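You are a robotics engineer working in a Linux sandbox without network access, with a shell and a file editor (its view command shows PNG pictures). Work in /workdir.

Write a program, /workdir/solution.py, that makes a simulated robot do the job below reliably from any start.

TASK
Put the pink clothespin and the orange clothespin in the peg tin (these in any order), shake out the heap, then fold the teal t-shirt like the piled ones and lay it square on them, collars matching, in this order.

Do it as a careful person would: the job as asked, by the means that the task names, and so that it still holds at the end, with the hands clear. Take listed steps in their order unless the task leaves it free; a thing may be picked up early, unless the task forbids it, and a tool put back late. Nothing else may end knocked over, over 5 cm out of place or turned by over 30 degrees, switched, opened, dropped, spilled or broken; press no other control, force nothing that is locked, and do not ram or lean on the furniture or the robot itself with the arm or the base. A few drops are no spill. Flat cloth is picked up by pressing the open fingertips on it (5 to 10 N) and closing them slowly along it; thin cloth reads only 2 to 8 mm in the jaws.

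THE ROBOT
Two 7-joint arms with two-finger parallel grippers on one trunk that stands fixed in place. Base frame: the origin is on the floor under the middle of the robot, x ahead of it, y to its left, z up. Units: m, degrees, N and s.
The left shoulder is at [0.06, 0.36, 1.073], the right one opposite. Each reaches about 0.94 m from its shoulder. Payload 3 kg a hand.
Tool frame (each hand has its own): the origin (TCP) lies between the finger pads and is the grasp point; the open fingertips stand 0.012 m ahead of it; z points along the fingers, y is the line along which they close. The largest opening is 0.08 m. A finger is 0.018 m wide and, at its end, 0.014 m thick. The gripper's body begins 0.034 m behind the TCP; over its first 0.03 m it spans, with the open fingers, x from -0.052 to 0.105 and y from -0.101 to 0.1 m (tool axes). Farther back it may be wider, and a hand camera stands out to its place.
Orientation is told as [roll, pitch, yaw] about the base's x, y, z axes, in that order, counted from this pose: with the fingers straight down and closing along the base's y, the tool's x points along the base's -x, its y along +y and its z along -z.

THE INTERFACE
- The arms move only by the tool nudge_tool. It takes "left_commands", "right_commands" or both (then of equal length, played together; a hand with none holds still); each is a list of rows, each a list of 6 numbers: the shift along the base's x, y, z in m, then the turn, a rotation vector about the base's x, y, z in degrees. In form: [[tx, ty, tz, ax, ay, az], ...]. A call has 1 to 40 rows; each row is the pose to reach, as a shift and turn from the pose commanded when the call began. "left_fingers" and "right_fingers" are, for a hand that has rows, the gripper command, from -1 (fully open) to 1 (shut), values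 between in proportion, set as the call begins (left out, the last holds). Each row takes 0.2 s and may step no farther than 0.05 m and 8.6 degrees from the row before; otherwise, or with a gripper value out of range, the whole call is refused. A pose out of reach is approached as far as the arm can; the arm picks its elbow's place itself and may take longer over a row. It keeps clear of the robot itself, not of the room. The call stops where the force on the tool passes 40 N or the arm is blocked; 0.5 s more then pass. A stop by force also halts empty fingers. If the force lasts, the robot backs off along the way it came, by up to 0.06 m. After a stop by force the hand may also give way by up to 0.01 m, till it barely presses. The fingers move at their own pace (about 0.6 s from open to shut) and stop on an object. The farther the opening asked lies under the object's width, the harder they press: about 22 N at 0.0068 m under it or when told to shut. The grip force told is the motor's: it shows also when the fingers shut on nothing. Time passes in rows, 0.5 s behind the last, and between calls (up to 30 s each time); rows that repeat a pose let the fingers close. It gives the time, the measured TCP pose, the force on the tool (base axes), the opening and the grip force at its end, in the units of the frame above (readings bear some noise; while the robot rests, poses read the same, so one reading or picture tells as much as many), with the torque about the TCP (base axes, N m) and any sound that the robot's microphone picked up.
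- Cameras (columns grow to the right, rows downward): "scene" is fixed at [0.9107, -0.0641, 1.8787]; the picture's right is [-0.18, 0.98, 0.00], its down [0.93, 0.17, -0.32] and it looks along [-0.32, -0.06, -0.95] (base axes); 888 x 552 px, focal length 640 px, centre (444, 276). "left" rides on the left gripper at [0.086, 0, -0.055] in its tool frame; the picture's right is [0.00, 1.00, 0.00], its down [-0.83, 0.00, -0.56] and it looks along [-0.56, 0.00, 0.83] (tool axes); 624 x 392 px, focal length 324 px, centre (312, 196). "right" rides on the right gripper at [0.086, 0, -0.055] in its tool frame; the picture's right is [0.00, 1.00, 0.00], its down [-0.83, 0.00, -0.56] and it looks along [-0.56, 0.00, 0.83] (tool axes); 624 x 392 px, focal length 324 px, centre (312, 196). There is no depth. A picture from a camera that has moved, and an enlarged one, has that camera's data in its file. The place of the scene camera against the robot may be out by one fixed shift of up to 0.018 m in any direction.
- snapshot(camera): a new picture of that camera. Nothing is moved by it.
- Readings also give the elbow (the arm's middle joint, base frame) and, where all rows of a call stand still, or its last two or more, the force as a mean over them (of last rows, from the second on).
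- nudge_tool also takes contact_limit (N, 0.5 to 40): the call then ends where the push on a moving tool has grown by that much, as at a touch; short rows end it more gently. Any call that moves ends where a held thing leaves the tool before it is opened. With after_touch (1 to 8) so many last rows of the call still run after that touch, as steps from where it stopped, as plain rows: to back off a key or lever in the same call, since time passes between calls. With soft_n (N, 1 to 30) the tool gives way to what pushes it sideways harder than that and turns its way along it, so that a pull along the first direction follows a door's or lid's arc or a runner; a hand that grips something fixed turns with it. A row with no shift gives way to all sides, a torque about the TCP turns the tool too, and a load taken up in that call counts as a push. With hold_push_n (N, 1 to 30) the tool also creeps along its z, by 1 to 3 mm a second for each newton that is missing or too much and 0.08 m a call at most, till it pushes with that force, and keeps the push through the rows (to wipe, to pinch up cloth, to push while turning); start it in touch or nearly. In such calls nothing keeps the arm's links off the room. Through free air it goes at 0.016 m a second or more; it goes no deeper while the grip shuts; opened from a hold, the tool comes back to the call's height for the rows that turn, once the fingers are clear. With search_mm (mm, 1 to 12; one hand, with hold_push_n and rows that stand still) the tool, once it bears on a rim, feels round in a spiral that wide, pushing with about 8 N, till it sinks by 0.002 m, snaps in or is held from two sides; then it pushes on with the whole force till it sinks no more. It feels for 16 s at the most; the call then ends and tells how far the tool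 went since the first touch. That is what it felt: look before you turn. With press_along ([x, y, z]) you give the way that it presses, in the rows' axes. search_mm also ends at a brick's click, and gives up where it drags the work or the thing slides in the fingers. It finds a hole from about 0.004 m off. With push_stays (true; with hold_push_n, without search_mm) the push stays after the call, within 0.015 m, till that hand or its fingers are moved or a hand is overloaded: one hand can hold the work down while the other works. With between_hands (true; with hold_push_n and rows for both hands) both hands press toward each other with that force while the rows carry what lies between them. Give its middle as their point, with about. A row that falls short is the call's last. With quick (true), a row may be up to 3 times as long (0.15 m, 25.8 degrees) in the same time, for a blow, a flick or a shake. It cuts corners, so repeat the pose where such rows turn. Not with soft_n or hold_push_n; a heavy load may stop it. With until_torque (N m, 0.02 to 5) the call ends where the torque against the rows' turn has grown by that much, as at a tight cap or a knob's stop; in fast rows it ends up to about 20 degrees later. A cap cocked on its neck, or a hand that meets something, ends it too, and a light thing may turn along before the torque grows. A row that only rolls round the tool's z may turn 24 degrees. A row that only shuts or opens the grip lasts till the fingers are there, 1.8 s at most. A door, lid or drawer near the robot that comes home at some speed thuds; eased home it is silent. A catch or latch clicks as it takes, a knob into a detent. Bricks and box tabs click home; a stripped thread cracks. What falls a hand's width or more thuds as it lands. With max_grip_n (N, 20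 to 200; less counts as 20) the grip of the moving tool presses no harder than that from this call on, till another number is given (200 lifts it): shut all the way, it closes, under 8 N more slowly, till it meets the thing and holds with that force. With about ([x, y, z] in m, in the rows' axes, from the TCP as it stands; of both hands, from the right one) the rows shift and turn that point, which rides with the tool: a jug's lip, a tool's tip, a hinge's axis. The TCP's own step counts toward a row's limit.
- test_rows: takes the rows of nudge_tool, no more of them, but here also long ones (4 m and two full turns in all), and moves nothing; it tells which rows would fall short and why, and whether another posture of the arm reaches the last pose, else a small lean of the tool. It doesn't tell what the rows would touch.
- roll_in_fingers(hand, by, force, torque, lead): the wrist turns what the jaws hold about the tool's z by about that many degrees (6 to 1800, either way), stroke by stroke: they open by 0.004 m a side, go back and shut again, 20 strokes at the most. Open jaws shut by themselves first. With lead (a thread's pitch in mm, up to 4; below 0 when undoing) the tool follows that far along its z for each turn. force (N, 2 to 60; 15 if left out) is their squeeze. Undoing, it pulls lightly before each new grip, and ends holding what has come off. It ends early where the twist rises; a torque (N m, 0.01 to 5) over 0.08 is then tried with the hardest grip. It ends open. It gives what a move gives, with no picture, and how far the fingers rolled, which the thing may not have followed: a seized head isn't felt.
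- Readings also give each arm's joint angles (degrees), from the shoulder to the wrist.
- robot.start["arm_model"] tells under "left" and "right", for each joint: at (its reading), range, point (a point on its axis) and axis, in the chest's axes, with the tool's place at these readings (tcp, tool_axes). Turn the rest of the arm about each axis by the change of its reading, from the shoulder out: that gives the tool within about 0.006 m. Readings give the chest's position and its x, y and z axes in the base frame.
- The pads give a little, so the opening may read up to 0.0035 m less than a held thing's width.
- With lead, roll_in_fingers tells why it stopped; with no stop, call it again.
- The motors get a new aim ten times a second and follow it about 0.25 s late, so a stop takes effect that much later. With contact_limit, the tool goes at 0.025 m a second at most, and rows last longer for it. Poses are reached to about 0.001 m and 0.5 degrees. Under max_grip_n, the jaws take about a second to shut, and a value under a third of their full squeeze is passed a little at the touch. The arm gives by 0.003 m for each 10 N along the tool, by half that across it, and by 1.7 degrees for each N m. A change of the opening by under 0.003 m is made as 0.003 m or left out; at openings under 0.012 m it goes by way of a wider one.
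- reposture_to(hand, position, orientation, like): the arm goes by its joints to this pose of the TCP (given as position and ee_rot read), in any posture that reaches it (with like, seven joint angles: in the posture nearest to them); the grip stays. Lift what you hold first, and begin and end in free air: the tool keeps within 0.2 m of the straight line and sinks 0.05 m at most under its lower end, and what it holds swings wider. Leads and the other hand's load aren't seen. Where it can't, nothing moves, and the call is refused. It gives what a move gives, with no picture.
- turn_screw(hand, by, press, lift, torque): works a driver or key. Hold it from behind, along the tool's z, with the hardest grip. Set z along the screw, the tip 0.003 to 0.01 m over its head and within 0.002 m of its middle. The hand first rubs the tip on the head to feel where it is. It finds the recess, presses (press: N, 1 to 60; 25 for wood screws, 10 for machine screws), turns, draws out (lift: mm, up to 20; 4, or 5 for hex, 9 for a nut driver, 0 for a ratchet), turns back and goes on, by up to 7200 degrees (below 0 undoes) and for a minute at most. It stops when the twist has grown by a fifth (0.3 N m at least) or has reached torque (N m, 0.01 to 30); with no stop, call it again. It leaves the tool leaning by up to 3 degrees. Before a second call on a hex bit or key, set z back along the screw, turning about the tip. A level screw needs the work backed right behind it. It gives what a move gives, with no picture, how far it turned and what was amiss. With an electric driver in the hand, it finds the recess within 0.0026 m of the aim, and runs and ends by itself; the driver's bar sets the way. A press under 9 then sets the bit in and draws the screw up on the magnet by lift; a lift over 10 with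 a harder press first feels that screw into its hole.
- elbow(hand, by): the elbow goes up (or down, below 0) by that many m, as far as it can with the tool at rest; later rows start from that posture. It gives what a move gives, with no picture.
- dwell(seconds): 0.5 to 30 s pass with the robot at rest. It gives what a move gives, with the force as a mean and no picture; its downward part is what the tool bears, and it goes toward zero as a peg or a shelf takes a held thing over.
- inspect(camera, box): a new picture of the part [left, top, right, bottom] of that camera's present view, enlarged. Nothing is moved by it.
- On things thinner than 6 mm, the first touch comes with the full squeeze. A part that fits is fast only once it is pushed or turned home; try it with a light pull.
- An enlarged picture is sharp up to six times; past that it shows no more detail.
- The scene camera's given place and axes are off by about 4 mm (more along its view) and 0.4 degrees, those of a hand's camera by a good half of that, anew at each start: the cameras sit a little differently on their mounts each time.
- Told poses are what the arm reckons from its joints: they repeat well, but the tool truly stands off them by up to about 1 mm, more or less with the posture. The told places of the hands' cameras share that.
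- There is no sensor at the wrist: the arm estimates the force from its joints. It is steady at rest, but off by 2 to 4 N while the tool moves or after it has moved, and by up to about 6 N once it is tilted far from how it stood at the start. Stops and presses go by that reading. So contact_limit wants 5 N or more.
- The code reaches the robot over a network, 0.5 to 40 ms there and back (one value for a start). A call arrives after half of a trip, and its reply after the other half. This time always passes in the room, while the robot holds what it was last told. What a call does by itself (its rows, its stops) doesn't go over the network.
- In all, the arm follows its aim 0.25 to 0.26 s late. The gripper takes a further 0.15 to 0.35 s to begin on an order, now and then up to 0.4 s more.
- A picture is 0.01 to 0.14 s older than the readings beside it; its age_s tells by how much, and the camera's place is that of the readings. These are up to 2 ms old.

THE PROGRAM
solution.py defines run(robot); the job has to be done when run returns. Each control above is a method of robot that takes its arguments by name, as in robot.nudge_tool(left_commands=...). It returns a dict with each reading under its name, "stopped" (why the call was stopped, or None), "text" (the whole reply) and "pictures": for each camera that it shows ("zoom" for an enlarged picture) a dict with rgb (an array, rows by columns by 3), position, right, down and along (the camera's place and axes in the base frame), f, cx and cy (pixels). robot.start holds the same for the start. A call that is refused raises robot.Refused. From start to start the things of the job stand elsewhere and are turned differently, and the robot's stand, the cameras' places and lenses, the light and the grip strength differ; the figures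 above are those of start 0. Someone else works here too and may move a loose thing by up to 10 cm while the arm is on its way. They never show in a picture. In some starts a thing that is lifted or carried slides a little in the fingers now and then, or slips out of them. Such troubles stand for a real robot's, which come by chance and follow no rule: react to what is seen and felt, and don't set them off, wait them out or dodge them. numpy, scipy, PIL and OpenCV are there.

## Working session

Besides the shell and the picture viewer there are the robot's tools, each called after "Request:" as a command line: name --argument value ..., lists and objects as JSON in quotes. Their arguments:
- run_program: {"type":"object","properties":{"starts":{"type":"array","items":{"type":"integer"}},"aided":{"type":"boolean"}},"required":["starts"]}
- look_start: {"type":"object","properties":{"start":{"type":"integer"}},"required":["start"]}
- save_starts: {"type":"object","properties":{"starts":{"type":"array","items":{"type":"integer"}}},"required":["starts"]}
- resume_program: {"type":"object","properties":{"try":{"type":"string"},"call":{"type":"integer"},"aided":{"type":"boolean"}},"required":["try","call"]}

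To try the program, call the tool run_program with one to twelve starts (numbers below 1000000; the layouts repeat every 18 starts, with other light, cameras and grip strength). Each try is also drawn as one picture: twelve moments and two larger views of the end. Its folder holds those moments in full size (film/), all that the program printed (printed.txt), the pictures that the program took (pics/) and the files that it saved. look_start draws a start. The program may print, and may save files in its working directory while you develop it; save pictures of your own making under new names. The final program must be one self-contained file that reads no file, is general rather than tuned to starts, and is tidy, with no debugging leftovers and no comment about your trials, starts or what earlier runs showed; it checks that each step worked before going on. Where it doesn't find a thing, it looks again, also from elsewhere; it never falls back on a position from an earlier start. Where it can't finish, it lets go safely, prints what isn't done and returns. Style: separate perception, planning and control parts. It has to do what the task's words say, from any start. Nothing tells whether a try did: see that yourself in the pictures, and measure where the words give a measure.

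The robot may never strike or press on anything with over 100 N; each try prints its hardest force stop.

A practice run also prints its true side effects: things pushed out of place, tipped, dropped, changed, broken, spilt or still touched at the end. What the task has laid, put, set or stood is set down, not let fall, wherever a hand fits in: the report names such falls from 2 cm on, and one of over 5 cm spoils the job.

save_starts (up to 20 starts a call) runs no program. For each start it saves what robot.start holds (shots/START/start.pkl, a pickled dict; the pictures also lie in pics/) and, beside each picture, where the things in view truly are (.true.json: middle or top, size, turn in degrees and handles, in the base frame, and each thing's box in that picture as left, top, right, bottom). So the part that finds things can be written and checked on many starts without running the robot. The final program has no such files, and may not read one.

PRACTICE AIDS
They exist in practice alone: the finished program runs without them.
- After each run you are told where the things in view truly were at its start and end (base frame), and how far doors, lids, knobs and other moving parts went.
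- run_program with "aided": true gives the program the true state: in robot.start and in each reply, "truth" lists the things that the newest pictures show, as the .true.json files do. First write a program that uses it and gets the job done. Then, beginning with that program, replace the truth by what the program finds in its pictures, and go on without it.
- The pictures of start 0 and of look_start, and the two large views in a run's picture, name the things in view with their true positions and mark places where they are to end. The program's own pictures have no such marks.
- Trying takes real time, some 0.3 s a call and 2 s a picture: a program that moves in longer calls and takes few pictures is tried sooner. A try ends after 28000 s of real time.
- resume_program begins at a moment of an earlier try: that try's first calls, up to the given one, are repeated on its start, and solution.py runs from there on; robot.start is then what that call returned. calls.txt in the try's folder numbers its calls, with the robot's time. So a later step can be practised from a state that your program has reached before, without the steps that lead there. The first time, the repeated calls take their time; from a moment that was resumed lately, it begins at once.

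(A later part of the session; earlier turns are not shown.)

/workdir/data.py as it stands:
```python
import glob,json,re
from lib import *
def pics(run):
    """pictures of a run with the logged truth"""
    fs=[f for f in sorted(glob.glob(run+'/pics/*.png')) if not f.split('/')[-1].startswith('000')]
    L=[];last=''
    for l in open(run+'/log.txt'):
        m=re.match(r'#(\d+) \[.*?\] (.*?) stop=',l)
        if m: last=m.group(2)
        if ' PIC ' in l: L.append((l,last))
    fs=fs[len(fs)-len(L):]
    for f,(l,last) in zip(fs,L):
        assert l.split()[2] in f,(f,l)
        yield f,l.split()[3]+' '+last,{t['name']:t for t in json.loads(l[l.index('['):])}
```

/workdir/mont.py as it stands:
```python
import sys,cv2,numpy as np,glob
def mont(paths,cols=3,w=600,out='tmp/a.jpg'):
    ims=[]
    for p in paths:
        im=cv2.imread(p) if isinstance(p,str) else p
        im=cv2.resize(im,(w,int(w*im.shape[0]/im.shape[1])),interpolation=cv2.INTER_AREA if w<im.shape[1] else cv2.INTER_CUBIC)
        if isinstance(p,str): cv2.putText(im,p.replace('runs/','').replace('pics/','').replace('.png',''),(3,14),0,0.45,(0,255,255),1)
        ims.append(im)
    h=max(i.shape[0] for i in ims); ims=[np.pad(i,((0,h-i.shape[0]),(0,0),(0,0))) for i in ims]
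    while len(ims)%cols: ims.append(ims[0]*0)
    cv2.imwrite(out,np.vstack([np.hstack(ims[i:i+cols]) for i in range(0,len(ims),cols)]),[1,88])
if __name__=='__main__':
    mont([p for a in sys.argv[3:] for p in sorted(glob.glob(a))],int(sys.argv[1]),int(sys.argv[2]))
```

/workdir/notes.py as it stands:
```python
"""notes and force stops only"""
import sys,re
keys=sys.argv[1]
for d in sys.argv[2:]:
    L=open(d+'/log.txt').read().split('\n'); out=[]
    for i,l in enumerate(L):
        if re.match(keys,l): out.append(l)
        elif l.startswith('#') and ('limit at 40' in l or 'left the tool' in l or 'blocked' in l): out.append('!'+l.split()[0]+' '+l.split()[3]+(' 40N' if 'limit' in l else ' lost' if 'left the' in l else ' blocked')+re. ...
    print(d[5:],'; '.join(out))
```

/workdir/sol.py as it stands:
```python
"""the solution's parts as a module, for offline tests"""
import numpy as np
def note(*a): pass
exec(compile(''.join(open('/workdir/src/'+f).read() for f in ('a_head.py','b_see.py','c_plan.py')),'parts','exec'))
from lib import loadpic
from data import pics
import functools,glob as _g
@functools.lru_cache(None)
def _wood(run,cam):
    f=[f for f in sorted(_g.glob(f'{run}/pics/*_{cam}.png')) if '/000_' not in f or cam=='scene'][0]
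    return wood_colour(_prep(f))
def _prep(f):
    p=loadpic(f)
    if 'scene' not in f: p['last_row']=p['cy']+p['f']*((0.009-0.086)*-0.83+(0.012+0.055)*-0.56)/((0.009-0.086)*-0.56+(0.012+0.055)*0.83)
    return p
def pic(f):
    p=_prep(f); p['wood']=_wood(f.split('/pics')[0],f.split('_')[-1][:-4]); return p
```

```bash
cd /workdir; cp -r src old/src028; python notes.py 'GAP|HOLD|EASE|STRETCH|TROUBLE|ENDGAP|WIDTH|EDGES' runs/028_* | cut -c1-620; python notes.py 'PILE |SLID' runs/028_* | cut -c1-700; python fin.py '028_*' 'look_from.*check_fold' right 0 0.001 4
```

```text
028_start18 GAP l 0.0051; EASE; !#121 pinch:922 40Nr; GAP r 0.0045; STRETCH 0.7282; HOLD 0.0038 0.0038; GAP l 0.0022; STRETCH 0.5595; HOLD 0.0019 0.0038; WIDTH 0.4448; GAP l 0.0035; GAP l 0.0038; GAP r 0.0038; HOLD 0.0032 0.0035; GAP l 0.0038; GAP r 0.0054; GAP r 0.007; ENDGAP 0.0064 0.3211 -0.1436 -1.9852; HOLD 0.0035 0.0061; EDGES 0.0249 0.0051
028_start20 GAP l 0.0039; EASE; GAP r 0.0045; STRETCH 0.73; HOLD 0.0033 0.0039; GAP l 0.0036; STRETCH 0.5597; HOLD 0.0033 0.0039; WIDTH 0.456; GAP l 0.0036; GAP l 0.0036; GAP l 0.0036; GAP r 0.0036; GAP r 0.0039; HOLD 0.0033 0.0036; GAP l 0.0042; GAP r 0.0051; GAP r 0.0072; ENDGAP 0.0066 0.3124 -0.1217 -1.219; HOLD 0.0036 0.0066; EDGES 0.0173 0.0048
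028_start21 GAP l 0.0047; GAP r 0.0056; STRETCH 0.7184; HOLD 0.0043 0.0053; GAP l 0.0034; STRETCH 0.5583; HOLD 0.0034 0.0053; WIDTH 0.4412; GAP l 0.0037; GAP r 0.004; HOLD 0.0034 0.0037; GAP l 0.0043; GAP r 0.0071; ENDGAP 0.0071 0.3217 -0.1279 -3.3984; HOLD 0.004 0.0068; EDGES 0.0154 0.0033
028_start22 GAP l 0.0055; EASE; GAP r 0.0046; STRETCH 0.7288; HOLD 0.0053 0.0046; GAP l 0.0034; STRETCH 0.5592; HOLD 0.0034 0.0045; WIDTH 0.4564; GAP l 0.0034; GAP l 0.0036; GAP l 0.0036; GAP r 0.0035; GAP r 0.0034; GAP r 0.0041; HOLD 0.0034 0.0039; GAP l 0.0042; GAP r 0.0053; GAP r 0.0064; ENDGAP 0.0064 0.3143 -0.14 -4.5117; HOLD 0.0039 0.0063; EDGES 0.0157 0.0116
028_start24 GAP l 0.0059; EASE; GAP r 0.0046; STRETCH 0.7301; HOLD 0.0056 0.0046; GAP l 0.0033; STRETCH 0.5592; HOLD 0.0033 0.0046; WIDTH 0.4484; GAP l 0.0033; GAP l 0.0033; GAP l 0.0036; GAP r 0.0036; GAP r 0.004; HOLD 0.0036 0.004; GAP l 0.0036; GAP r 0.0053; GAP r 0.0066; ENDGAP 0.0066 0.3219 -0.1413 -0.8054; HOLD 0.003 0.0063; EDGES 0.0175 0.0008
028_start25 GAP l 0.005; EASE; GAP r 0.0042; STRETCH 0.7292; HOLD 0.0042 0.0038; GAP l 0.0034; STRETCH 0.5584; HOLD 0.003 0.0038; WIDTH 0.4408; GAP l 0.0034; GAP l 0.0035; GAP l 0.0035; GAP r 0.0035; GAP r 0.0038; HOLD 0.0032 0.0035; GAP l 0.0043; GAP r 0.005; GAP r 0.0064; ENDGAP 0.0058 0.3144 -0.1254 -4.9158; HOLD 0.0035 0.0056; EDGES 0.0139 0.0084
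028_start26 GAP l 0.0054; GAP r 0.0045; STRETCH 0.6907; HOLD 0.0048 0.0039; GAP l 0.0036; STRETCH 0.5588; HOLD 0.003 0.0039; WIDTH 0.4324; GAP l 0.0033; GAP l 0.0036; GAP l 0.0039; GAP r 0.0036; GAP r 0.0042; HOLD 0.0033 0.0036; GAP l 0.0042; GAP r 0.0069; ENDGAP 0.0069 0.3168 -0.1239 -1.1508; HOLD 0.0036 0.0069; EDGES 0.0218 0.0027
028_start28 GAP l 0.0057; EASE; GAP r 0.0045; STRETCH 0.728; HOLD 0.0048 0.0042; GAP l 0.0024; STRETCH 0.5595; HOLD 0.0021 0.0042; WIDTH 0.4564; GAP l 0.0033; GAP l 0.0039; GAP r 0.0042; HOLD 0.0033 0.0036; GAP l 0.0042; GAP r 0.0072; ENDGAP 0.0072 0.3149 -0.1317 -10.846; HOLD 0.0039 0.0066; EDGES 0.0186 0.0113
028_start30 GAP l 0.0047; EASE; GAP r 0.0047; STRETCH 0.7289; HOLD 0.004 0.0043; GAP l 0.0036; STRETCH 0.5599; HOLD 0.0032 0.0043; WIDTH 0.4584; GAP l 0.0032; GAP l 0.0043; GAP r 0.0036; GAP r 0.0036; GAP r 0.0043; HOLD 0.0036 0.0036; GAP l 0.004; GAP r 0.0068; ENDGAP 0.0068 0.3147 -0.1259 -5.799; HOLD 0.0032 0.0065; EDGES 0.0176 0.0088
028_start31 GAP l 0.0046; EASE; GAP r 0.0035; STRETCH 0.7285; HOLD 0.0046 0.0035; GAP l 0.0035; STRETCH 0.5599; HOLD 0.0032 0.0035; WIDTH 0.4284; GAP l 0.0027; GAP l 0.0038; GAP r 0.0035; GAP r 0.0038; HOLD 0.0035 0.0035; GAP l 0.0046; GAP r 0.0054; GAP r 0.0065; ENDGAP 0.0065 0.3081 -0.1238 0.1746; HOLD 0.0043 0.0062; EDGES 0.0222 0.0133
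028_start32 GAP l 0.0051; EASE; !#106 pinch:922 40Nr; GAP r 0.0051; STRETCH 0.6707; HOLD 0.0048 0.0045; GAP l 0.0035; STRETCH 0.5119; HOLD 0.0032 0.0045; WIDTH 0.4488; GAP l 0.0035; GAP l 0.0038; GAP r 0.0038; HOLD 0.0035 0.0035; GAP l 0.0038; GAP r 0.008; ENDGAP 0.008 0.3244 -0.1394 -6.6894; HOLD 0.0035 0.0077; EDGES 0.0159 0.005
028_start34 GAP l 0.0054; GAP r 0.0048; STRETCH 0.7288; HOLD 0.0048 0.0044; GAP l 0.0031; STRETCH 0.5594; HOLD 0.0024 0.0044; WIDTH 0.4504; GAP l 0.0037; GAP r 0.0037; HOLD 0.0034 0.0034; GAP l 0.0061; GAP r 0.0051; GAP r 0.0071; ENDGAP 0.0071 0.3178 -0.1289 -0.9211; HOLD 0.0051 0.0068; EDGES 0.0216 0.0051
028_start18 SLID [-0.145, 11.0] None 0.7741 0.771; PILE [0.045, -0.014] 10.204; SLID [-0.135, 11.0] None 0.773 0.7697; PILE [0.0199, -0.0128] 3.2705; !#121 pinch:922 40Nr; SLID [-0.145, 11.0] None 0.7691 0.7722; PILE [-0.0426, -0.003] 0.6811; SLID [-0.145, 11.0] None 0.7694 0.7721; PILE [-0.0421, -0.0022] 0.8088; SLID [-0.145, 11.0] None 0.7679 0.7717; PILE [-0.0404, -0.0013] 1.56
028_start20 SLID [-0.15, 11.0] None 0.7746 0.7701; PILE [0.0361, -0.0114] 9.2726; SLID [-0.16, 12.0] None 0.7742 0.7697; PILE [0.0073, 0.0056] 4.3987; SLID [-0.155, 11.0] None 0.7749 0.7738; PILE [-0.0115, -0.002] 0.9186
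028_start21 SLID [-0.16, 11.0] None 0.7734 0.771; PILE [0.044, -0.0156] 11.1779; SLID [-0.13, 11.0] None 0.7743 0.7693; PILE [0.0235, -0.0212] 3.3665; SLID [-0.16, 11.0] None 0.7677 0.7714; PILE [-0.0386, -0.0081] 1.298; SLID [-0.16, 11.0] None 0.7707 0.771; PILE [-0.0388, -0.0081] 1.4607; SLID [-0.16, 11.0] None 0.7691 0.7732; PILE [-0.0392, -0.0076] 1.6344
028_start22 SLID [-0.12, 11.0] None 0.7739 0.77; PILE [0.0292, -0.0147] 5.3009; SLID [-0.135, 11.0] None 0.7715 0.7719; PILE [-0.0079, 0.0082] 3.2284
028_start24 SLID [-0.145, 11.0] None 0.7738 0.7702; PILE [0.0339, -0.0138] 8.1301; SLID [-0.145, 11.0] None 0.7707 0.7718; PILE [-0.0025, 0.0008] 2.2294
028_start25 SLID [-0.14, 11.0] None 0.7744 0.7698; PILE [0.0397, -0.0116] 8.4711; SLID [-0.14, 11.0] None 0.7709 0.7705; PILE [-0.0084, 0.0105] 2.9734
028_start26 SLID [-0.14, 11.0] None 0.7731 0.7701; PILE [0.0389, -0.0166] 7.6333; SLID [-0.14, 11.0] None 0.7709 0.7724; PILE [-0.0057, 0.0035] 1.5235
028_start28 SLID [-0.15, 11.0] None 0.7737 0.7702; PILE [0.0335, -0.0106] 9.4623; SLID [-0.16, 12.0] None 0.774 0.7703; PILE [0.0053, 0.0089] 5.7106; SLID [-0.15, 11.0] None 0.7712 0.7707; PILE [-0.0126, -0.001] 2.1343
028_start30 SLID [-0.16, 11.0] None 0.7733 0.7705; PILE [0.039, -0.0145] 10.6789; SLID [-0.16, 12.0] None 0.7741 0.7693; PILE [0.0049, 0.0019] 5.1944; SLID [-0.16, 11.0] None 0.7671 0.7726; PILE [-0.035, -0.0089] 1.4491; SLID [-0.16, 11.0] None 0.7699 0.7727; PILE [-0.034, -0.0096] 2.0259; SLID [-0.16, 11.0] None 0.7696 0.7722; PILE [-0.0338, -0.0094] 2.0603
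028_start31 SLID [-0.155, 11.0] None 0.7751 0.7709; PILE [0.0392, -0.0088] 9.8061; SLID [-0.16, 12.0] None 0.7749 0.7693; PILE [0.0074, 0.0098] 4.9697; SLID [-0.155, 11.0] None 0.7705 0.7727; PILE [-0.0166, -0.0025] 1.5629
028_start32 SLID [-0.15, 11.0] None 0.7754 0.7707; PILE [0.0368, -0.0141] 7.8533; !#106 pinch:922 40Nr; SLID [-0.15, 11.0] None 0.7704 0.7725; PILE [-0.0231, -0.0034] -0.4172
028_start34 SLID [-0.155, 11.0] None 0.7734 0.7703; PILE [0.0443, -0.0136] 10.4077; SLID [-0.13, 11.0] None 0.7742 0.7698; PILE [0.0185, -0.0166] 2.2906; SLID [-0.155, 11.0] None 0.7675 0.7725; PILE [-0.0382, -0.0019] 1.5838; SLID [-0.155, 11.0] None 0.7694 0.7723; PILE [-0.0364, -0.0016] 2.4074; SLID [-0.155, 11.0] None 0.772 0.7723; PILE [-0.035, -0.0005] 2.8744
```

View /workdir/tmp/a.jpg

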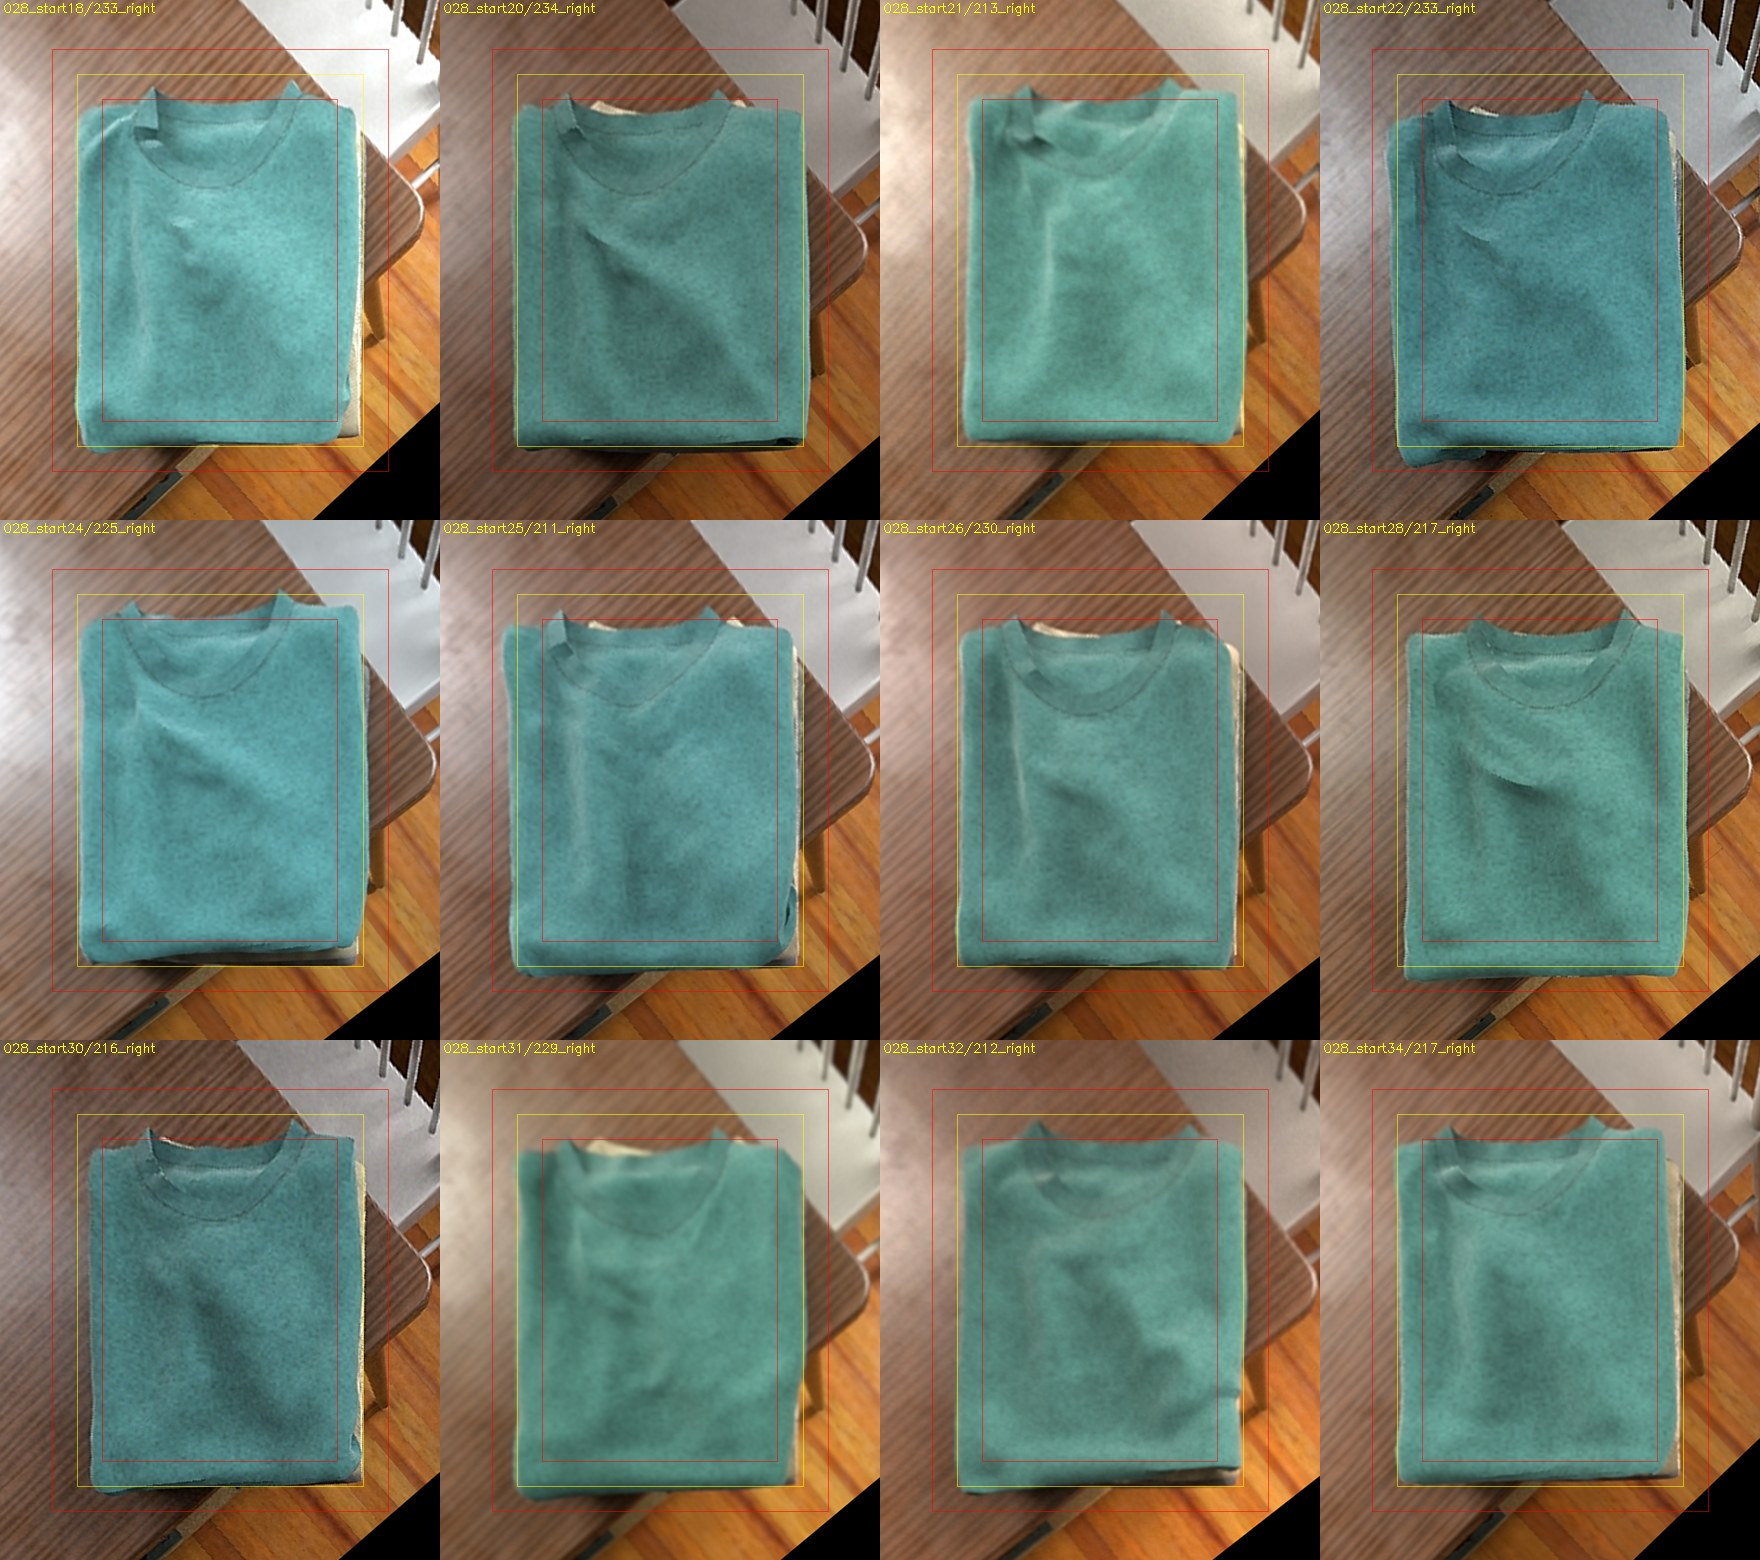

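```bash
cd /workdir && grep -v "PIC" runs/028_start34/log.txt | sed -n '/EDGES/,$p' | cut -c1-200 | head -48; echo; grep -v "PIC" runs/028_start26/log.txt | sed -n '/EDGES/,$p' | cut -c1-200 | sed -n 5,24p
```

```text
EDGES 0.0216 0.0051
#185 [304.9s rt6081] look_from:726 check_fold:1125 stop=None
     l [0.5005, 0.0996, 1.0994] [0.0, -0.1, -59.9] F [-2.0, -0.1, -1.6] gap 0.0303 grip 0.0 q [27.4, -7.4, 3.0, 122.8, 0.5, 64.5, -29.7]
     r [0.4032, -0.2438, 0.9292] [0.0, -22.2, -42.7] F [0.4, 1.2, 1.2] gap 0.0296 grip 0.0 q [-26.0, -33.3, 61.4, 167.4, 17.8, 25.0, 59.4]
#187 [309.2s rt6092] slide_pile:873 bring_pile:889 stop=None
     l [0.6484, -0.1914, 0.7915] [11.0, -4.9, -132.8] F [-1.8, -0.4, -1.8] gap 0.0041 grip 0.1 q [35.1, 65.2, 11.7, 61.2, -7.4, 43.5, -88.3]
     r [0.4448, -0.4778, 0.7913] [-0.2, -6.2, 46.9] F [0.9, -0.2, -0.2] gap 0.0799 grip 0.1 q [-11.0, 14.7, -1.5, 153.9, 35.2, 9.8, -94.1]
#188 [310.4s rt6105] slide_pile:874 bring_pile:889 stop=None
     l [0.635, -0.2046, 0.7692] [11.0, -4.9, -132.8] F [-0.4, 0.1, -0.1] gap 0.0041 grip 0.1 q [36.8, 67.8, 11.4, 59.7, -7.9, 42.3, -86.8]
     r [0.4583, -0.4637, 0.7691] [-0.2, -6.2, 46.9] F [0.4, -1.0, 0.1] gap 0.0799 grip 0.1 q [-11.7, 20.0, 2.1, 150.9, 38.3, 7.0, -94.7]
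#189 [312.1s rt6139] slide_pile:875 bring_pile:889 stop=None
     l [0.6338, -0.2111, 0.7727] [11.2, -4.5, -132.5] F [7.3, 10.0, 2.9] gap 0.0041 grip 0.1 q [37.6, 68.2, 11.1, 58.3, -8.2, 43.0, -85.9]
     r [0.4621, -0.4577, 0.7689] [0.0, -5.7, 46.9] F [-9.4, -11.1, 0.5] gap 0.0799 grip 0.0 q [-9.5, 20.3, 0.8, 150.5, 37.0, 7.4, -92.3]
#190 [315.9s rt6281] slide_pile:876 bring_pile:889 stop=None
     l [0.6014, -0.2618, 0.7675] [10.9, -4.3, -86.8] F [-4.4, 15.0, -0.9] gap 0.0044 grip 0.8 q [51.1, 75.9, -2.4, 43.3, -5.0, 51.1, -32.9]
     r [0.668, -0.5583, 0.7725] [-0.1, -5.3, 92.8] F [0.8, -15.1, 1.0] gap 0.0799 grip 0.0 q [-17.2, 42.2, -1.6, 103.3, 10.2, 36.7, -119.5]
SLID [-0.155, 11.0] None 0.7675 0.7725
#191 [317.4s rt6301] slide_pile:879 bring_pile:889 stop=None
     l [0.5937, -0.2369, 0.9292] [11.0, -5.0, -87.1] F [-0.4, -0.5, -1.8] gap 0.0041 grip 0.0 q [50.0, 50.0, -1.3, 66.3, -5.8, 53.1, -34.3]
     r [0.6747, -0.5798, 0.9299] [0.0, -5.8, 92.8] F [0.8, -0.8, -0.6] gap 0.0799 grip 0.1 q [-19.1, 27.9, -1.9, 100.4, 7.7, 54.2, -118.3]
#192 [319.1s rt6303] look_from:726 search:732 stop=None
     l [0.5934, -0.237, 0.9303] [11.0, -5.0, -87.1] F [-2.0, 0.7, -2.3] gap 0.0041 grip 0.1 q [50.1, 50.0, -1.3, 66.2, -5.8, 53.2, -34.3]
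     r [0.5671, -0.4014, 1.2699] [-0.2, 3.4, 0.2] F [0.6, 0.8, -0.1] gap 0.0799 grip 0.0 q [-0.4, -5.9, -3.8, 95.4, -0.8, 93.8, -4.4]
PILE [-0.0382, -0.0019] 1.5838
#194 [322.9s rt6312] slide_pile:873 bring_pile:889 stop=None
     l [0.5608, -0.2437, 0.7925] [11.1, -5.1, -85.5] F [-0.2, -0.5, -2.2] gap 0.0041 grip 0.1 q [52.4, 59.1, -1.7, 71.0, -7.7, 39.7, -27.9]
     r [0.6337, -0.5865, 0.7912] [-0.1, -6.4, 95.0] F [1.4, -0.8, -0.2] gap 0.0799 grip 0.1 q [-18.0, 37.3, -4.5, 108.7, 14.0, 37.6, -128.0]
#195 [324.1s rt6322] slide_pile:874 bring_pile:889 stop=None
     l [0.5613, -0.2622, 0.7716] [11.1, -5.1, -85.5] F [1.1, 0.5, -1.5] gap 0.0041 grip 0.0 q [53.1, 65.5, -1.6, 62.3, -7.6, 42.2, -27.3]
     r [0.6324, -0.5671, 0.7694] [-0.2, -6.3, 95.0] F [0.1, -0.5, 0.5] gap 0.0799 grip 0.1 q [-17.0, 39.0, -3.6, 109.9, 14.4, 34.5, -126.9]
#196 [325.8s rt6346] slide_pile:875 bring_pile:889 stop=None
     l [0.5658, -0.2689, 0.7712] [11.1, -4.5, -85.4] F [-2.2, 15.2, 3.3] gap 0.0041 grip 0.1 q [53.1, 68.2, -1.6, 57.0, -7.6, 45.3, -27.4]
     r [0.6297, -0.5626, 0.7717] [-0.4, -5.8, 94.7] F [1.0, -13.9, 0.8] gap 0.0799 grip 0.1 q [-16.5, 38.1, -3.7, 111.4, 14.2, 33.4, -126.2]
#197 [327.8s rt6387] slide_pile:876 bring_pile:889 stop=None
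     l [0.6082, -0.262, 0.7694] [10.8, -4.2, -86.9] F [-3.2, 11.7, -0.1] gap 0.0041 grip 0.0 q [49.9, 79.2, -0.5, 36.8, -6.8, 54.4, -33.2]
     r [0.6635, -0.5588, 0.7723] [0.0, -5.8, 94.3] F [1.1, -15.5, 1.3] gap 0.0799 grip 0.2 q [-15.4, 41.9, -3.8, 103.8, 13.1, 37.3, -123.2]
SLID [-0.155, 11.0] None 0.7694 0.7723
#198 [330.0s rt6416] slide_pile:879 bring_pile:889 stop=None
     l [0.601, -0.2375, 0.9292] [11.1, -4.9, -87.2] F [-0.9, -1.3, -1.0] gap 0.0041 grip 0.1 q [48.5, 51.5, 0.6, 63.8, -7.6, 54.3, -34.0]
     r [0.6688, -0.5802, 0.93] [-0.2, -6.3, 93.5] F [1.1, 0.2, 0.8] gap 0.0799 grip 0.1 q [-16.9, 27.3, -4.8, 101.6, 9.9, 54.1, -120.7]
#199 [331.8s rt6421] look_from:726 search:732 stop=None
     l [0.6008, -0.2373, 0.9298] [11.1, -4.9, -87.2] F [-0.1, -1.5, -2.6] gap 0.0041 grip 0.1 q [48.5, 51.5, 0.6, 63.7, -7.6, 54.3, -34.0]
     r [0.5669, -0.4022, 1.2703] [0.1, 3.8, -0.2] F [-0.4, -0.1, 1.3] gap 0.0799 grip 0.0 q [2.6, -5.5, -6.8, 94.8, -0.8, 94.5, -3.9]
PILE [-0.0364, -0.0016] 2.4074
#201 [336.2s rt6432] slide_pile:873 bring_pile:889 stop=None
     l [0.5591, -0.2452, 0.7935] [11.2, -5.0, -85.2] F [-0.2, -0.1, -3.0] gap 0.0041 grip 0.1 q [51.5, 59.2, -0.3, 70.7, -9.9, 40.1, -26.3]
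     r [0.6388, -0.5883, 0.7921] [0.3, -5.9, 95.2] F [0.2, -0.3, 0.0] gap 0.0799 grip 0.1 q [-16.2, 38.1, -6.3, 107.2, 14.6, 38.7, -128.2]
#202 [337.4s rt6448] slide_pile:874 bring_pile:889 stop=None

#199 [315.8s rt6019] slide_pile:873 bring_pile:889 stop=None
     l [0.6597, -0.2, 0.792] [10.9, -5.1, -128.0] F [-0.9, -0.1, -1.3] gap 0.003 grip 0.1 q [36.6, 69.2, 10.6, 53.4, -7.1, 46.9, -83.7]
     r [0.4716, -0.4952, 0.7922] [0.3, -6.1, 52.8] F [-0.6, 0.7, -0.3] gap 0.0798 grip 0.0 q [-16.8, 17.0, 0.6, 148.8, 24.6, 13.5, -92.9]
#200 [317.7s rt6044] slide_pile:874 bring_pile:889 stop=None
     l [0.648, -0.2147, 0.77] [10.9, -5.1, -128.0] F [-2.3, -0.5, -0.8] gap 0.003 grip 0.0 q [38.4, 72.9, 10.4, 49.6, -7.4, 46.7, -82.5]
     r [0.4822, -0.4803, 0.7699] [0.3, -6.1, 52.8] F [1.0, 0.2, 0.3] gap 0.0798 grip 0.0 q [-16.5, 21.7, 2.8, 146.6, 26.1, 10.6, -92.3]
#201 [319.4s rt6084] slide_pile:875 bring_pile:889 stop=None
     l [0.6466, -0.2203, 0.7724] [11.0, -4.7, -127.8] F [5.6, 10.3, 2.8] gap 0.003 grip 0.1 q [39.2, 73.7, 10.0, 47.7, -7.7, 47.7, -81.7]
     r [0.4869, -0.4737, 0.7698] [0.4, -5.7, 52.3] F [-10.2, -12.3, 1.3] gap 0.0798 grip 0.1 q [-14.5, 21.9, 1.8, 146.2, 25.3, 10.8, -89.9]
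#202 [322.8s rt6194] slide_pile:876 bring_pile:889 stop=None
     l [0.6136, -0.2523, 0.7709] [11.0, -4.5, -88.1] F [-2.6, 15.2, 3.8] gap 0.003 grip 0.1 q [49.4, 75.0, -1.3, 44.5, -5.8, 50.2, -35.2]
     r [0.6579, -0.5496, 0.7724] [0.0, -5.2, 92.2] F [1.2, -14.2, 0.5] gap 0.0798 grip 0.0 q [-20.6, 40.7, 2.5, 106.4, 5.6, 35.0, -115.6]
SLID [-0.14, 11.0] None 0.7709 0.7724
#203 [324.3s rt6210] slide_pile:879 bring_pile:889 stop=None
     l [0.6065, -0.2284, 0.9296] [10.9, -5.1, -88.3] F [-1.9, 0.5, -1.7] gap 0.003 grip 0.0 q [48.0, 50.3, 0.0, 65.9, -6.4, 53.1, -36.5]
     r [0.6629, -0.5706, 0.9304] [0.1, -5.8, 92.2] F [2.2, 0.7, 0.0] gap 0.0798 grip 0.1 q [-23.2, 25.5, 3.1, 104.3, 5.0, 52.6, -115.7]
#204 [326.1s rt6214] look_from:726 search:732 stop=None
     l [0.6062, -0.2279, 0.9305] [11.0, -5.1, -88.3] F [-2.4, -1.1, -1.8] gap 0.003 grip 0.1 q [48.0, 50.2, 0.0, 65.9, -6.4, 53.0, -36.4]
     r [0.5603, -0.3961, 1.2696] [0.0, 3.7, 0.0] F [2.7, 1.4, 0.2] gap 0.0798 grip 0.1 q [-6.8, -7.0, 2.6, 96.6, 0.0, 94.0, -4.2]
PILE [-0.0057, 0.0035] 1.5235
```

```bash
cd /workdir && cat t_end.py; python t_end.py '028_*'; for d in runs/028_*; do echo $d $(grep -o "rt[0-9]*" $d/log.txt | tail -1) $(grep -c "press:" $d/log.txt); done; nproc; uptime
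```

```text
from sol import *
from st import select
from lib import ortho,grid
from mont import mont
import sys,re,json,cv2
ims=[]
for f,c,t in select(sys.argv[1],'take_collar_end','right',[0]):
    T=[v for k,v in t.items() if 'teal' in k][0]; X=(0.42,0.88); Y=(-0.40,0.15); r=0.0013
    im=grid(ortho(pic(f),0.757,X,Y,r),X,Y,r)[:,:,::-1].copy()
    px=lambda p:(int((Y[1]-p[1])/r),int((X[1]-p[0])/r))
    K=T['own_corners']; cv2.line(im,px(K[0]),px(K[1]),(0,0,255),1)
    L=open(f.split('/pics')[0]+'/log.txt').read().split('\n'); i=[k for k,l in enumerate(L) if l.startswith('ENDGAP')]
    if i:
        k0=[m for m,x in enumerate(L) if x.startswith('NECKFIT') and m<i[0]][-1]; j=[k for k,l in enumerate(L) if 'press:' in l and k>k0][0]
        for q in [json.loads(re.search(r'\[.*?\]',L[j+k]).group(0)) for k in (1,2)]: cv2.circle(im,px(q),6,(255,0,255),2)
        cv2.putText(im,f[9:16]+' '+L[i[0]][6:],(30,im.shape[0]-8),0,0.5,(0,255,255),1)
    ims.append(im)
mont(ims,4,ims[0].shape[1])
runs/028_start18 rt6562 11
runs/028_start20 rt 15
runs/028_start21 rt5888 10
runs/028_start22 rt 18
runs/028_start24 rt 13
runs/028_start25 rt 12
runs/028_start26 rt 12
runs/028_start28 rt 8
runs/028_start30 rt6703 13
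runs/028_start31 rt 13
runs/028_start32 rt 10
runs/028_start34 rt6528 9
2
 16:44:14 up 17:03,  0 users,  load average: 0.08, 0.04, 0.00
```

```bash
cd /workdir && ls runs/028_start34/film runs/028_start34/pics | tail -32 | tr '\n' ' '; python - <<'E'
import cv2,glob,numpy as np
ims=[]
for n in (34,21,30,26):
    fs=sorted(glob.glob(f'runs/028_start{n}/pics/*right.png')); 
    ims.append(cv2.imread(fs[-1]))
    fs=sorted(glob.glob(f'runs/028_start{n}/pics/*scene.png')); 
    ims.append(cv2.resize(cv2.imread(fs[-1]),(624,392)))
rows=[np.hstack([cv2.resize(i,(780,490)) for i in ims[k:k+2]]) for k in range(0,8,2)]
cv2.imwrite('tmp/a.jpg',np.vstack(rows[:3]))
E
```

```text
145_left.json 145_left.png 157_scene.json 157_scene.png 161_left.json 161_left.png 162_right.json 162_right.png 181_scene.json 181_scene.png 185_left.json 185_left.png 195_right.json 195_right.png 208_scene.json 208_scene.png 210_scene.json 210_scene.png 211_left.json 211_left.png 212_right.json 212_right.png 217_right.json 217_right.png 219_right.json 219_right.png 227_right.json 227_right.png 235_right.json 235_right.png 242_right.json 242_right.png 
```

View /workdir/tmp/a.jpg

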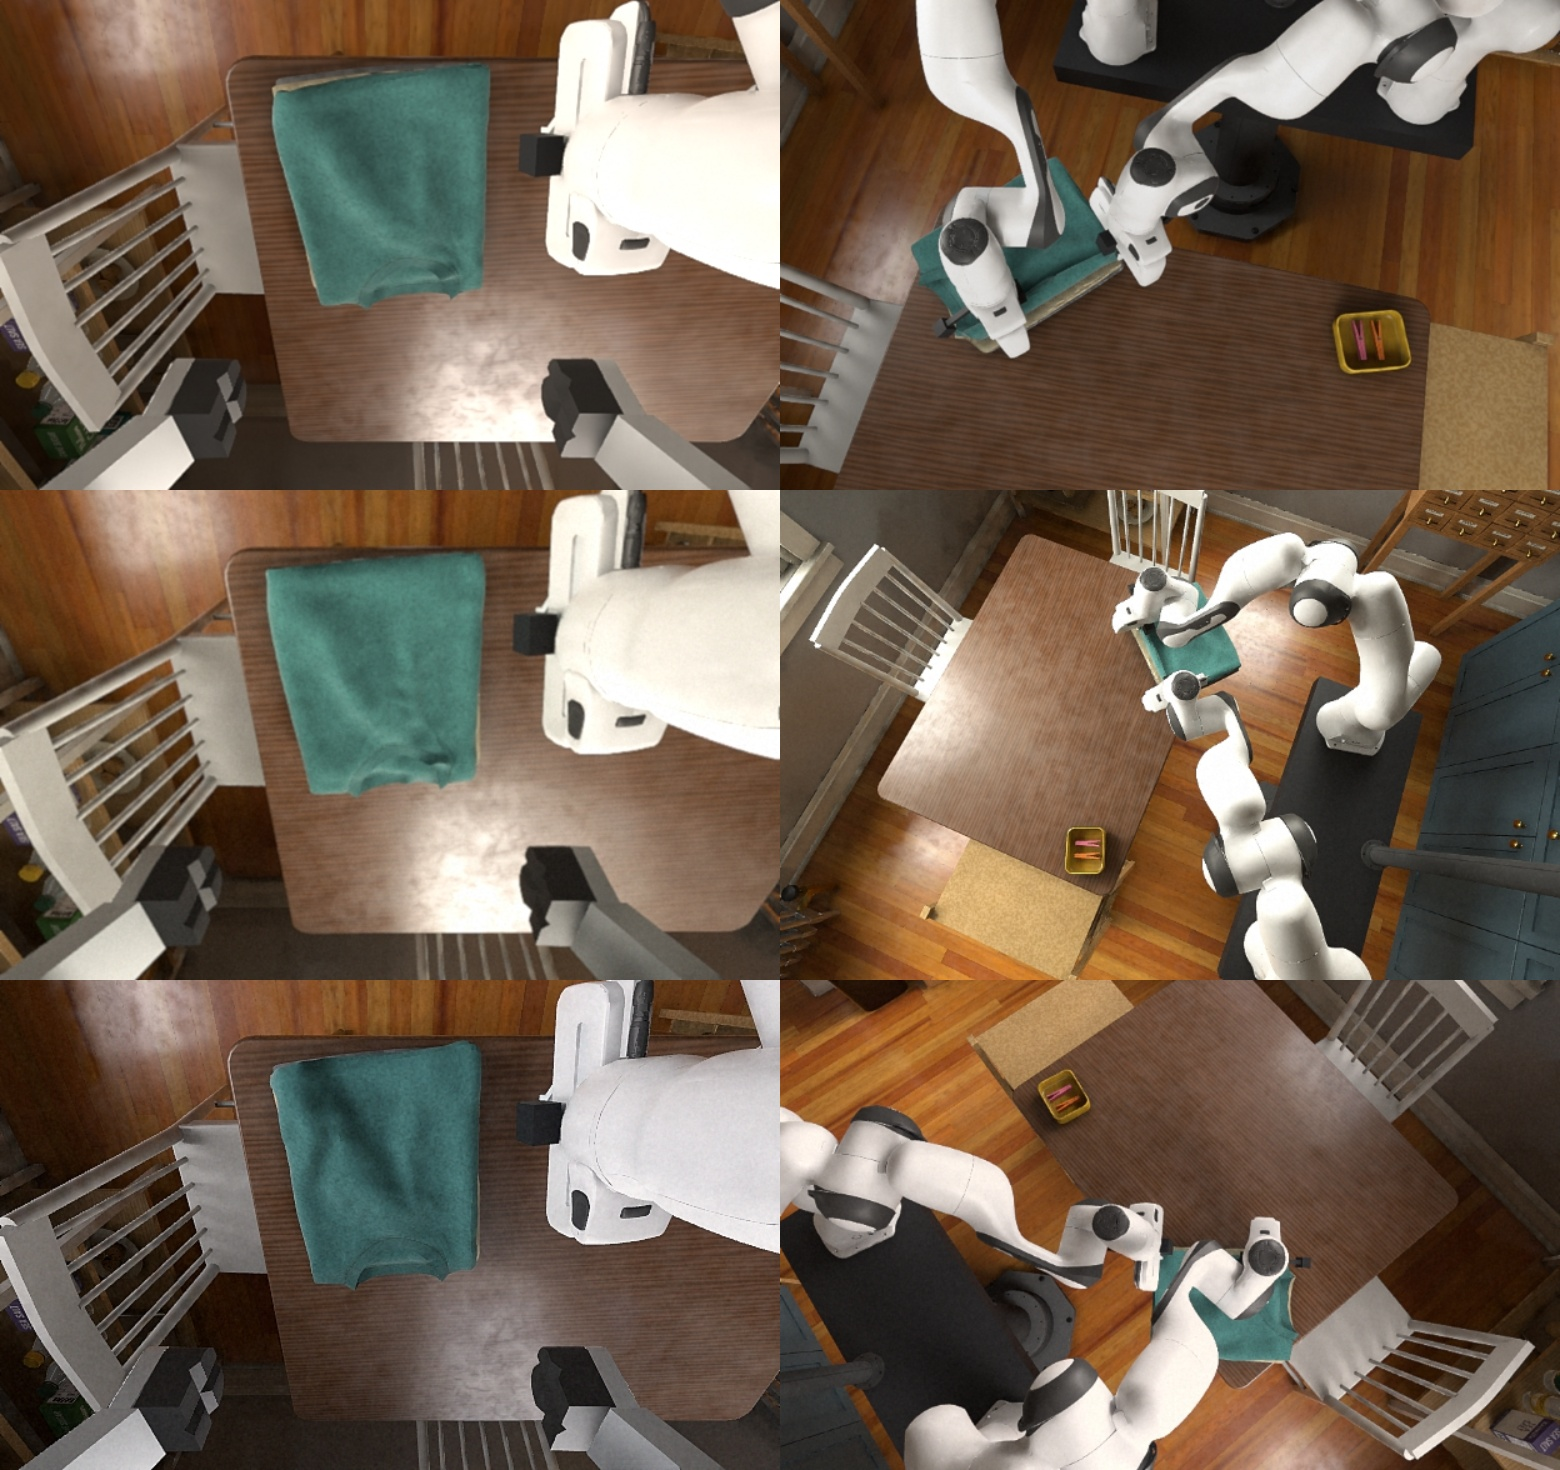

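```bash
cd /workdir && for n in 20 21 28; do grep -v "PIC" runs/028_start$n/log.txt | grep -A2 -E "take_collar_end:1[0-9]+ stop|press:.*" | grep -B1 -A2 -E "take_collar_end" | grep -E "^#|^ +r" | cut -c1-130 | tail -14; echo; done; grep -v "PIC" runs/027_start5/log.txt | grep -B3 -A2 -E "pinch:.*take_collar_end" | grep -E "^#|^ +r" | cut -c1-130
```

```text
#181 [287.3s rt5463] pinch:916 take_collar_end:1098 stop=None
     r [0.7002, -0.0206, 0.783] [-0.2, -0.1, -179.7] F [0.1, 0.3, 0.9] gap 0.0516 grip 0.1 q [6.3, 58.1, 28.7, 79.2, -31.5, 50.7, 
     r [0.7003, -0.0211, 0.768] [-0.2, 0.0, -179.8] F [-1.2, 0.4, 5.5] gap 0.0516 grip 0.0 q [6.7, 59.6, 28.1, 78.6, -32.0, 49.6, 
#183 [293.2s rt5597] pinch:922 take_collar_end:1098 stop=None
     r [0.7005, -0.0209, 0.7678] [0.0, 0.5, -179.7] F [0.8, 0.1, 4.7] gap 0.0051 grip 20.3 q [6.8, 59.5, 27.8, 79.0, -32.4, 49.1, 
#184 [296.0s rt5661] pinch:929 take_collar_end:1098 stop=None
     r [0.7005, -0.0216, 0.7689] [0.0, 0.3, -179.7] F [0.8, 0.7, 1.1] gap 0.0615 grip 0.0 q [6.7, 59.4, 27.9, 78.9, -32.2, 49.3, -
#185 [296.8s rt5676] pinch:930 take_collar_end:1098 stop=None
     r [0.6995, -0.0214, 0.7784] [0.5, 0.2, 179.8] F [-0.9, 0.7, -0.2] gap 0.0618 grip 0.1 q [6.8, 58.2, 28.0, 79.3, -31.9, 50.4, 
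     r [0.7, -0.0211, 0.7677] [0.3, 0.3, 179.8] F [-2.6, -1.6, 7.4] gap 0.0618 grip 0.1 q [7.1, 59.5, 27.7, 78.7, -32.2, 49.5, -13
#187 [303.0s rt5814] pinch:922 take_collar_end:1098 stop=None
     r [0.6998, -0.0208, 0.768] [0.0, 0.4, 179.9] F [-0.2, 1.5, 5.4] gap 0.0072 grip 19.8 q [6.9, 59.4, 27.8, 79.0, -32.2, 49.2, -
#188 [304.3s rt5841] pinch:926 take_collar_end:1098 stop=None
     r [0.6998, -0.0207, 0.768] [0.2, 0.2, 180.0] F [0.1, -0.3, 5.3] gap 0.0066 grip 32.4 q [7.0, 59.5, 27.8, 78.6, -32.1, 49.7, -

#165 [261.6s rt4687] pinch:916 take_collar_end:1098 stop=None
     r [0.7021, -0.016, 0.7815] [0.0, 0.2, -179.9] F [1.6, 0.7, 1.6] gap 0.0518 grip 0.1 q [5.5, 59.5, 30.7, 77.8, -34.2, 51.7, -1
     r [0.7019, -0.0155, 0.7676] [0.0, 0.2, -179.9] F [0.5, -1.8, 7.8] gap 0.0518 grip 0.5 q [6.0, 61.1, 30.1, 77.1, -34.6, 50.8, 
#167 [267.1s rt4835] pinch:922 take_collar_end:1098 stop=None
     r [0.7014, -0.0148, 0.7675] [-0.2, 0.2, -179.7] F [1.5, 0.4, 6.0] gap 0.0071 grip 20.5 q [5.9, 61.1, 30.2, 77.2, -34.6, 50.6,
#168 [267.8s rt4856] pinch:926 take_collar_end:1098 stop=None
     r [0.7014, -0.0148, 0.7675] [-0.2, 0.2, -179.7] F [1.5, 0.3, 6.2] gap 0.0071 grip 20.8 q [5.9, 61.1, 30.2, 77.2, -34.6, 50.6,

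#169 [267.3s rt4990] pinch:916 take_collar_end:1098 stop=None
     r [0.7009, -0.0359, 0.7825] [0.0, 0.1, -179.9] F [-1.2, -0.4, -0.9] gap 0.0516 grip 0.0 q [4.0, 57.4, 29.6, 81.4, -33.0, 49.9
     r [0.701, -0.0358, 0.7677] [-0.4, 0.2, -179.9] F [-3.1, 0.9, 7.7] gap 0.0516 grip 0.5 q [4.2, 59.0, 29.2, 80.9, -33.4, 48.6, 
#171 [273.3s rt5132] pinch:922 take_collar_end:1098 stop=None
     r [0.701, -0.0356, 0.7678] [-0.4, 0.3, -179.7] F [-1.9, 0.4, 6.2] gap 0.0072 grip 19.4 q [4.2, 58.9, 29.2, 81.0, -33.6, 48.4,
#172 [274.0s rt5150] pinch:926 take_collar_end:1098 stop=None
     r [0.701, -0.0356, 0.7678] [-0.4, 0.3, -179.7] F [-1.9, 0.4, 6.2] gap 0.0072 grip 19.4 q [4.2, 58.9, 29.2, 81.0, -33.6, 48.4,

     r [0.7499, -0.26, 1.0254] [0.0, 0.0, 89.7] F [-0.1, 0.5, -0.6] gap 0.0402 q [-8.9, 30.4, 21.9, 84.7, -11.7, 67.2, -75.0]
#181 [287.7s rt3224] pinch:916 take_collar_end:1091 stop=None
     r [0.699, -0.0192, 0.7779] [0.2, -0.2, -180.0] F [0.3, 0.7, -1.0] gap 0.0522 q [5.4, 59.3, 30.4, 78.7, -34.0, 51.5, -135.0]
#182 [289.6s rt3265] press:629 pinch:918 stop=None
     r [0.6997, -0.0193, 0.7666] [0.1, 0.0, 180.0] F [0.0, 0.4, 7.2] gap 0.0522 q [5.7, 60.6, 29.9, 78.0, -34.4, 50.6, -134.9]
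#183 [296.4s rt3438] pinch:920 take_collar_end:1091 stop=None
     r [0.6998, -0.019, 0.7666] [0.0, 0.3, 179.8] F [0.4, -1.6, 7.2] gap 0.0087 q [5.7, 60.5, 29.8, 78.2, -34.5, 50.1, -134.7]
#184 [297.1s rt3455] pinch:924 take_collar_end:1091 stop=None
     r [0.6998, -0.019, 0.7666] [0.0, 0.3, 179.8] F [0.4, -1.6, 7.2] gap 0.0087 q [5.7, 60.5, 29.8, 78.2, -34.5, 50.1, -134.7]
```

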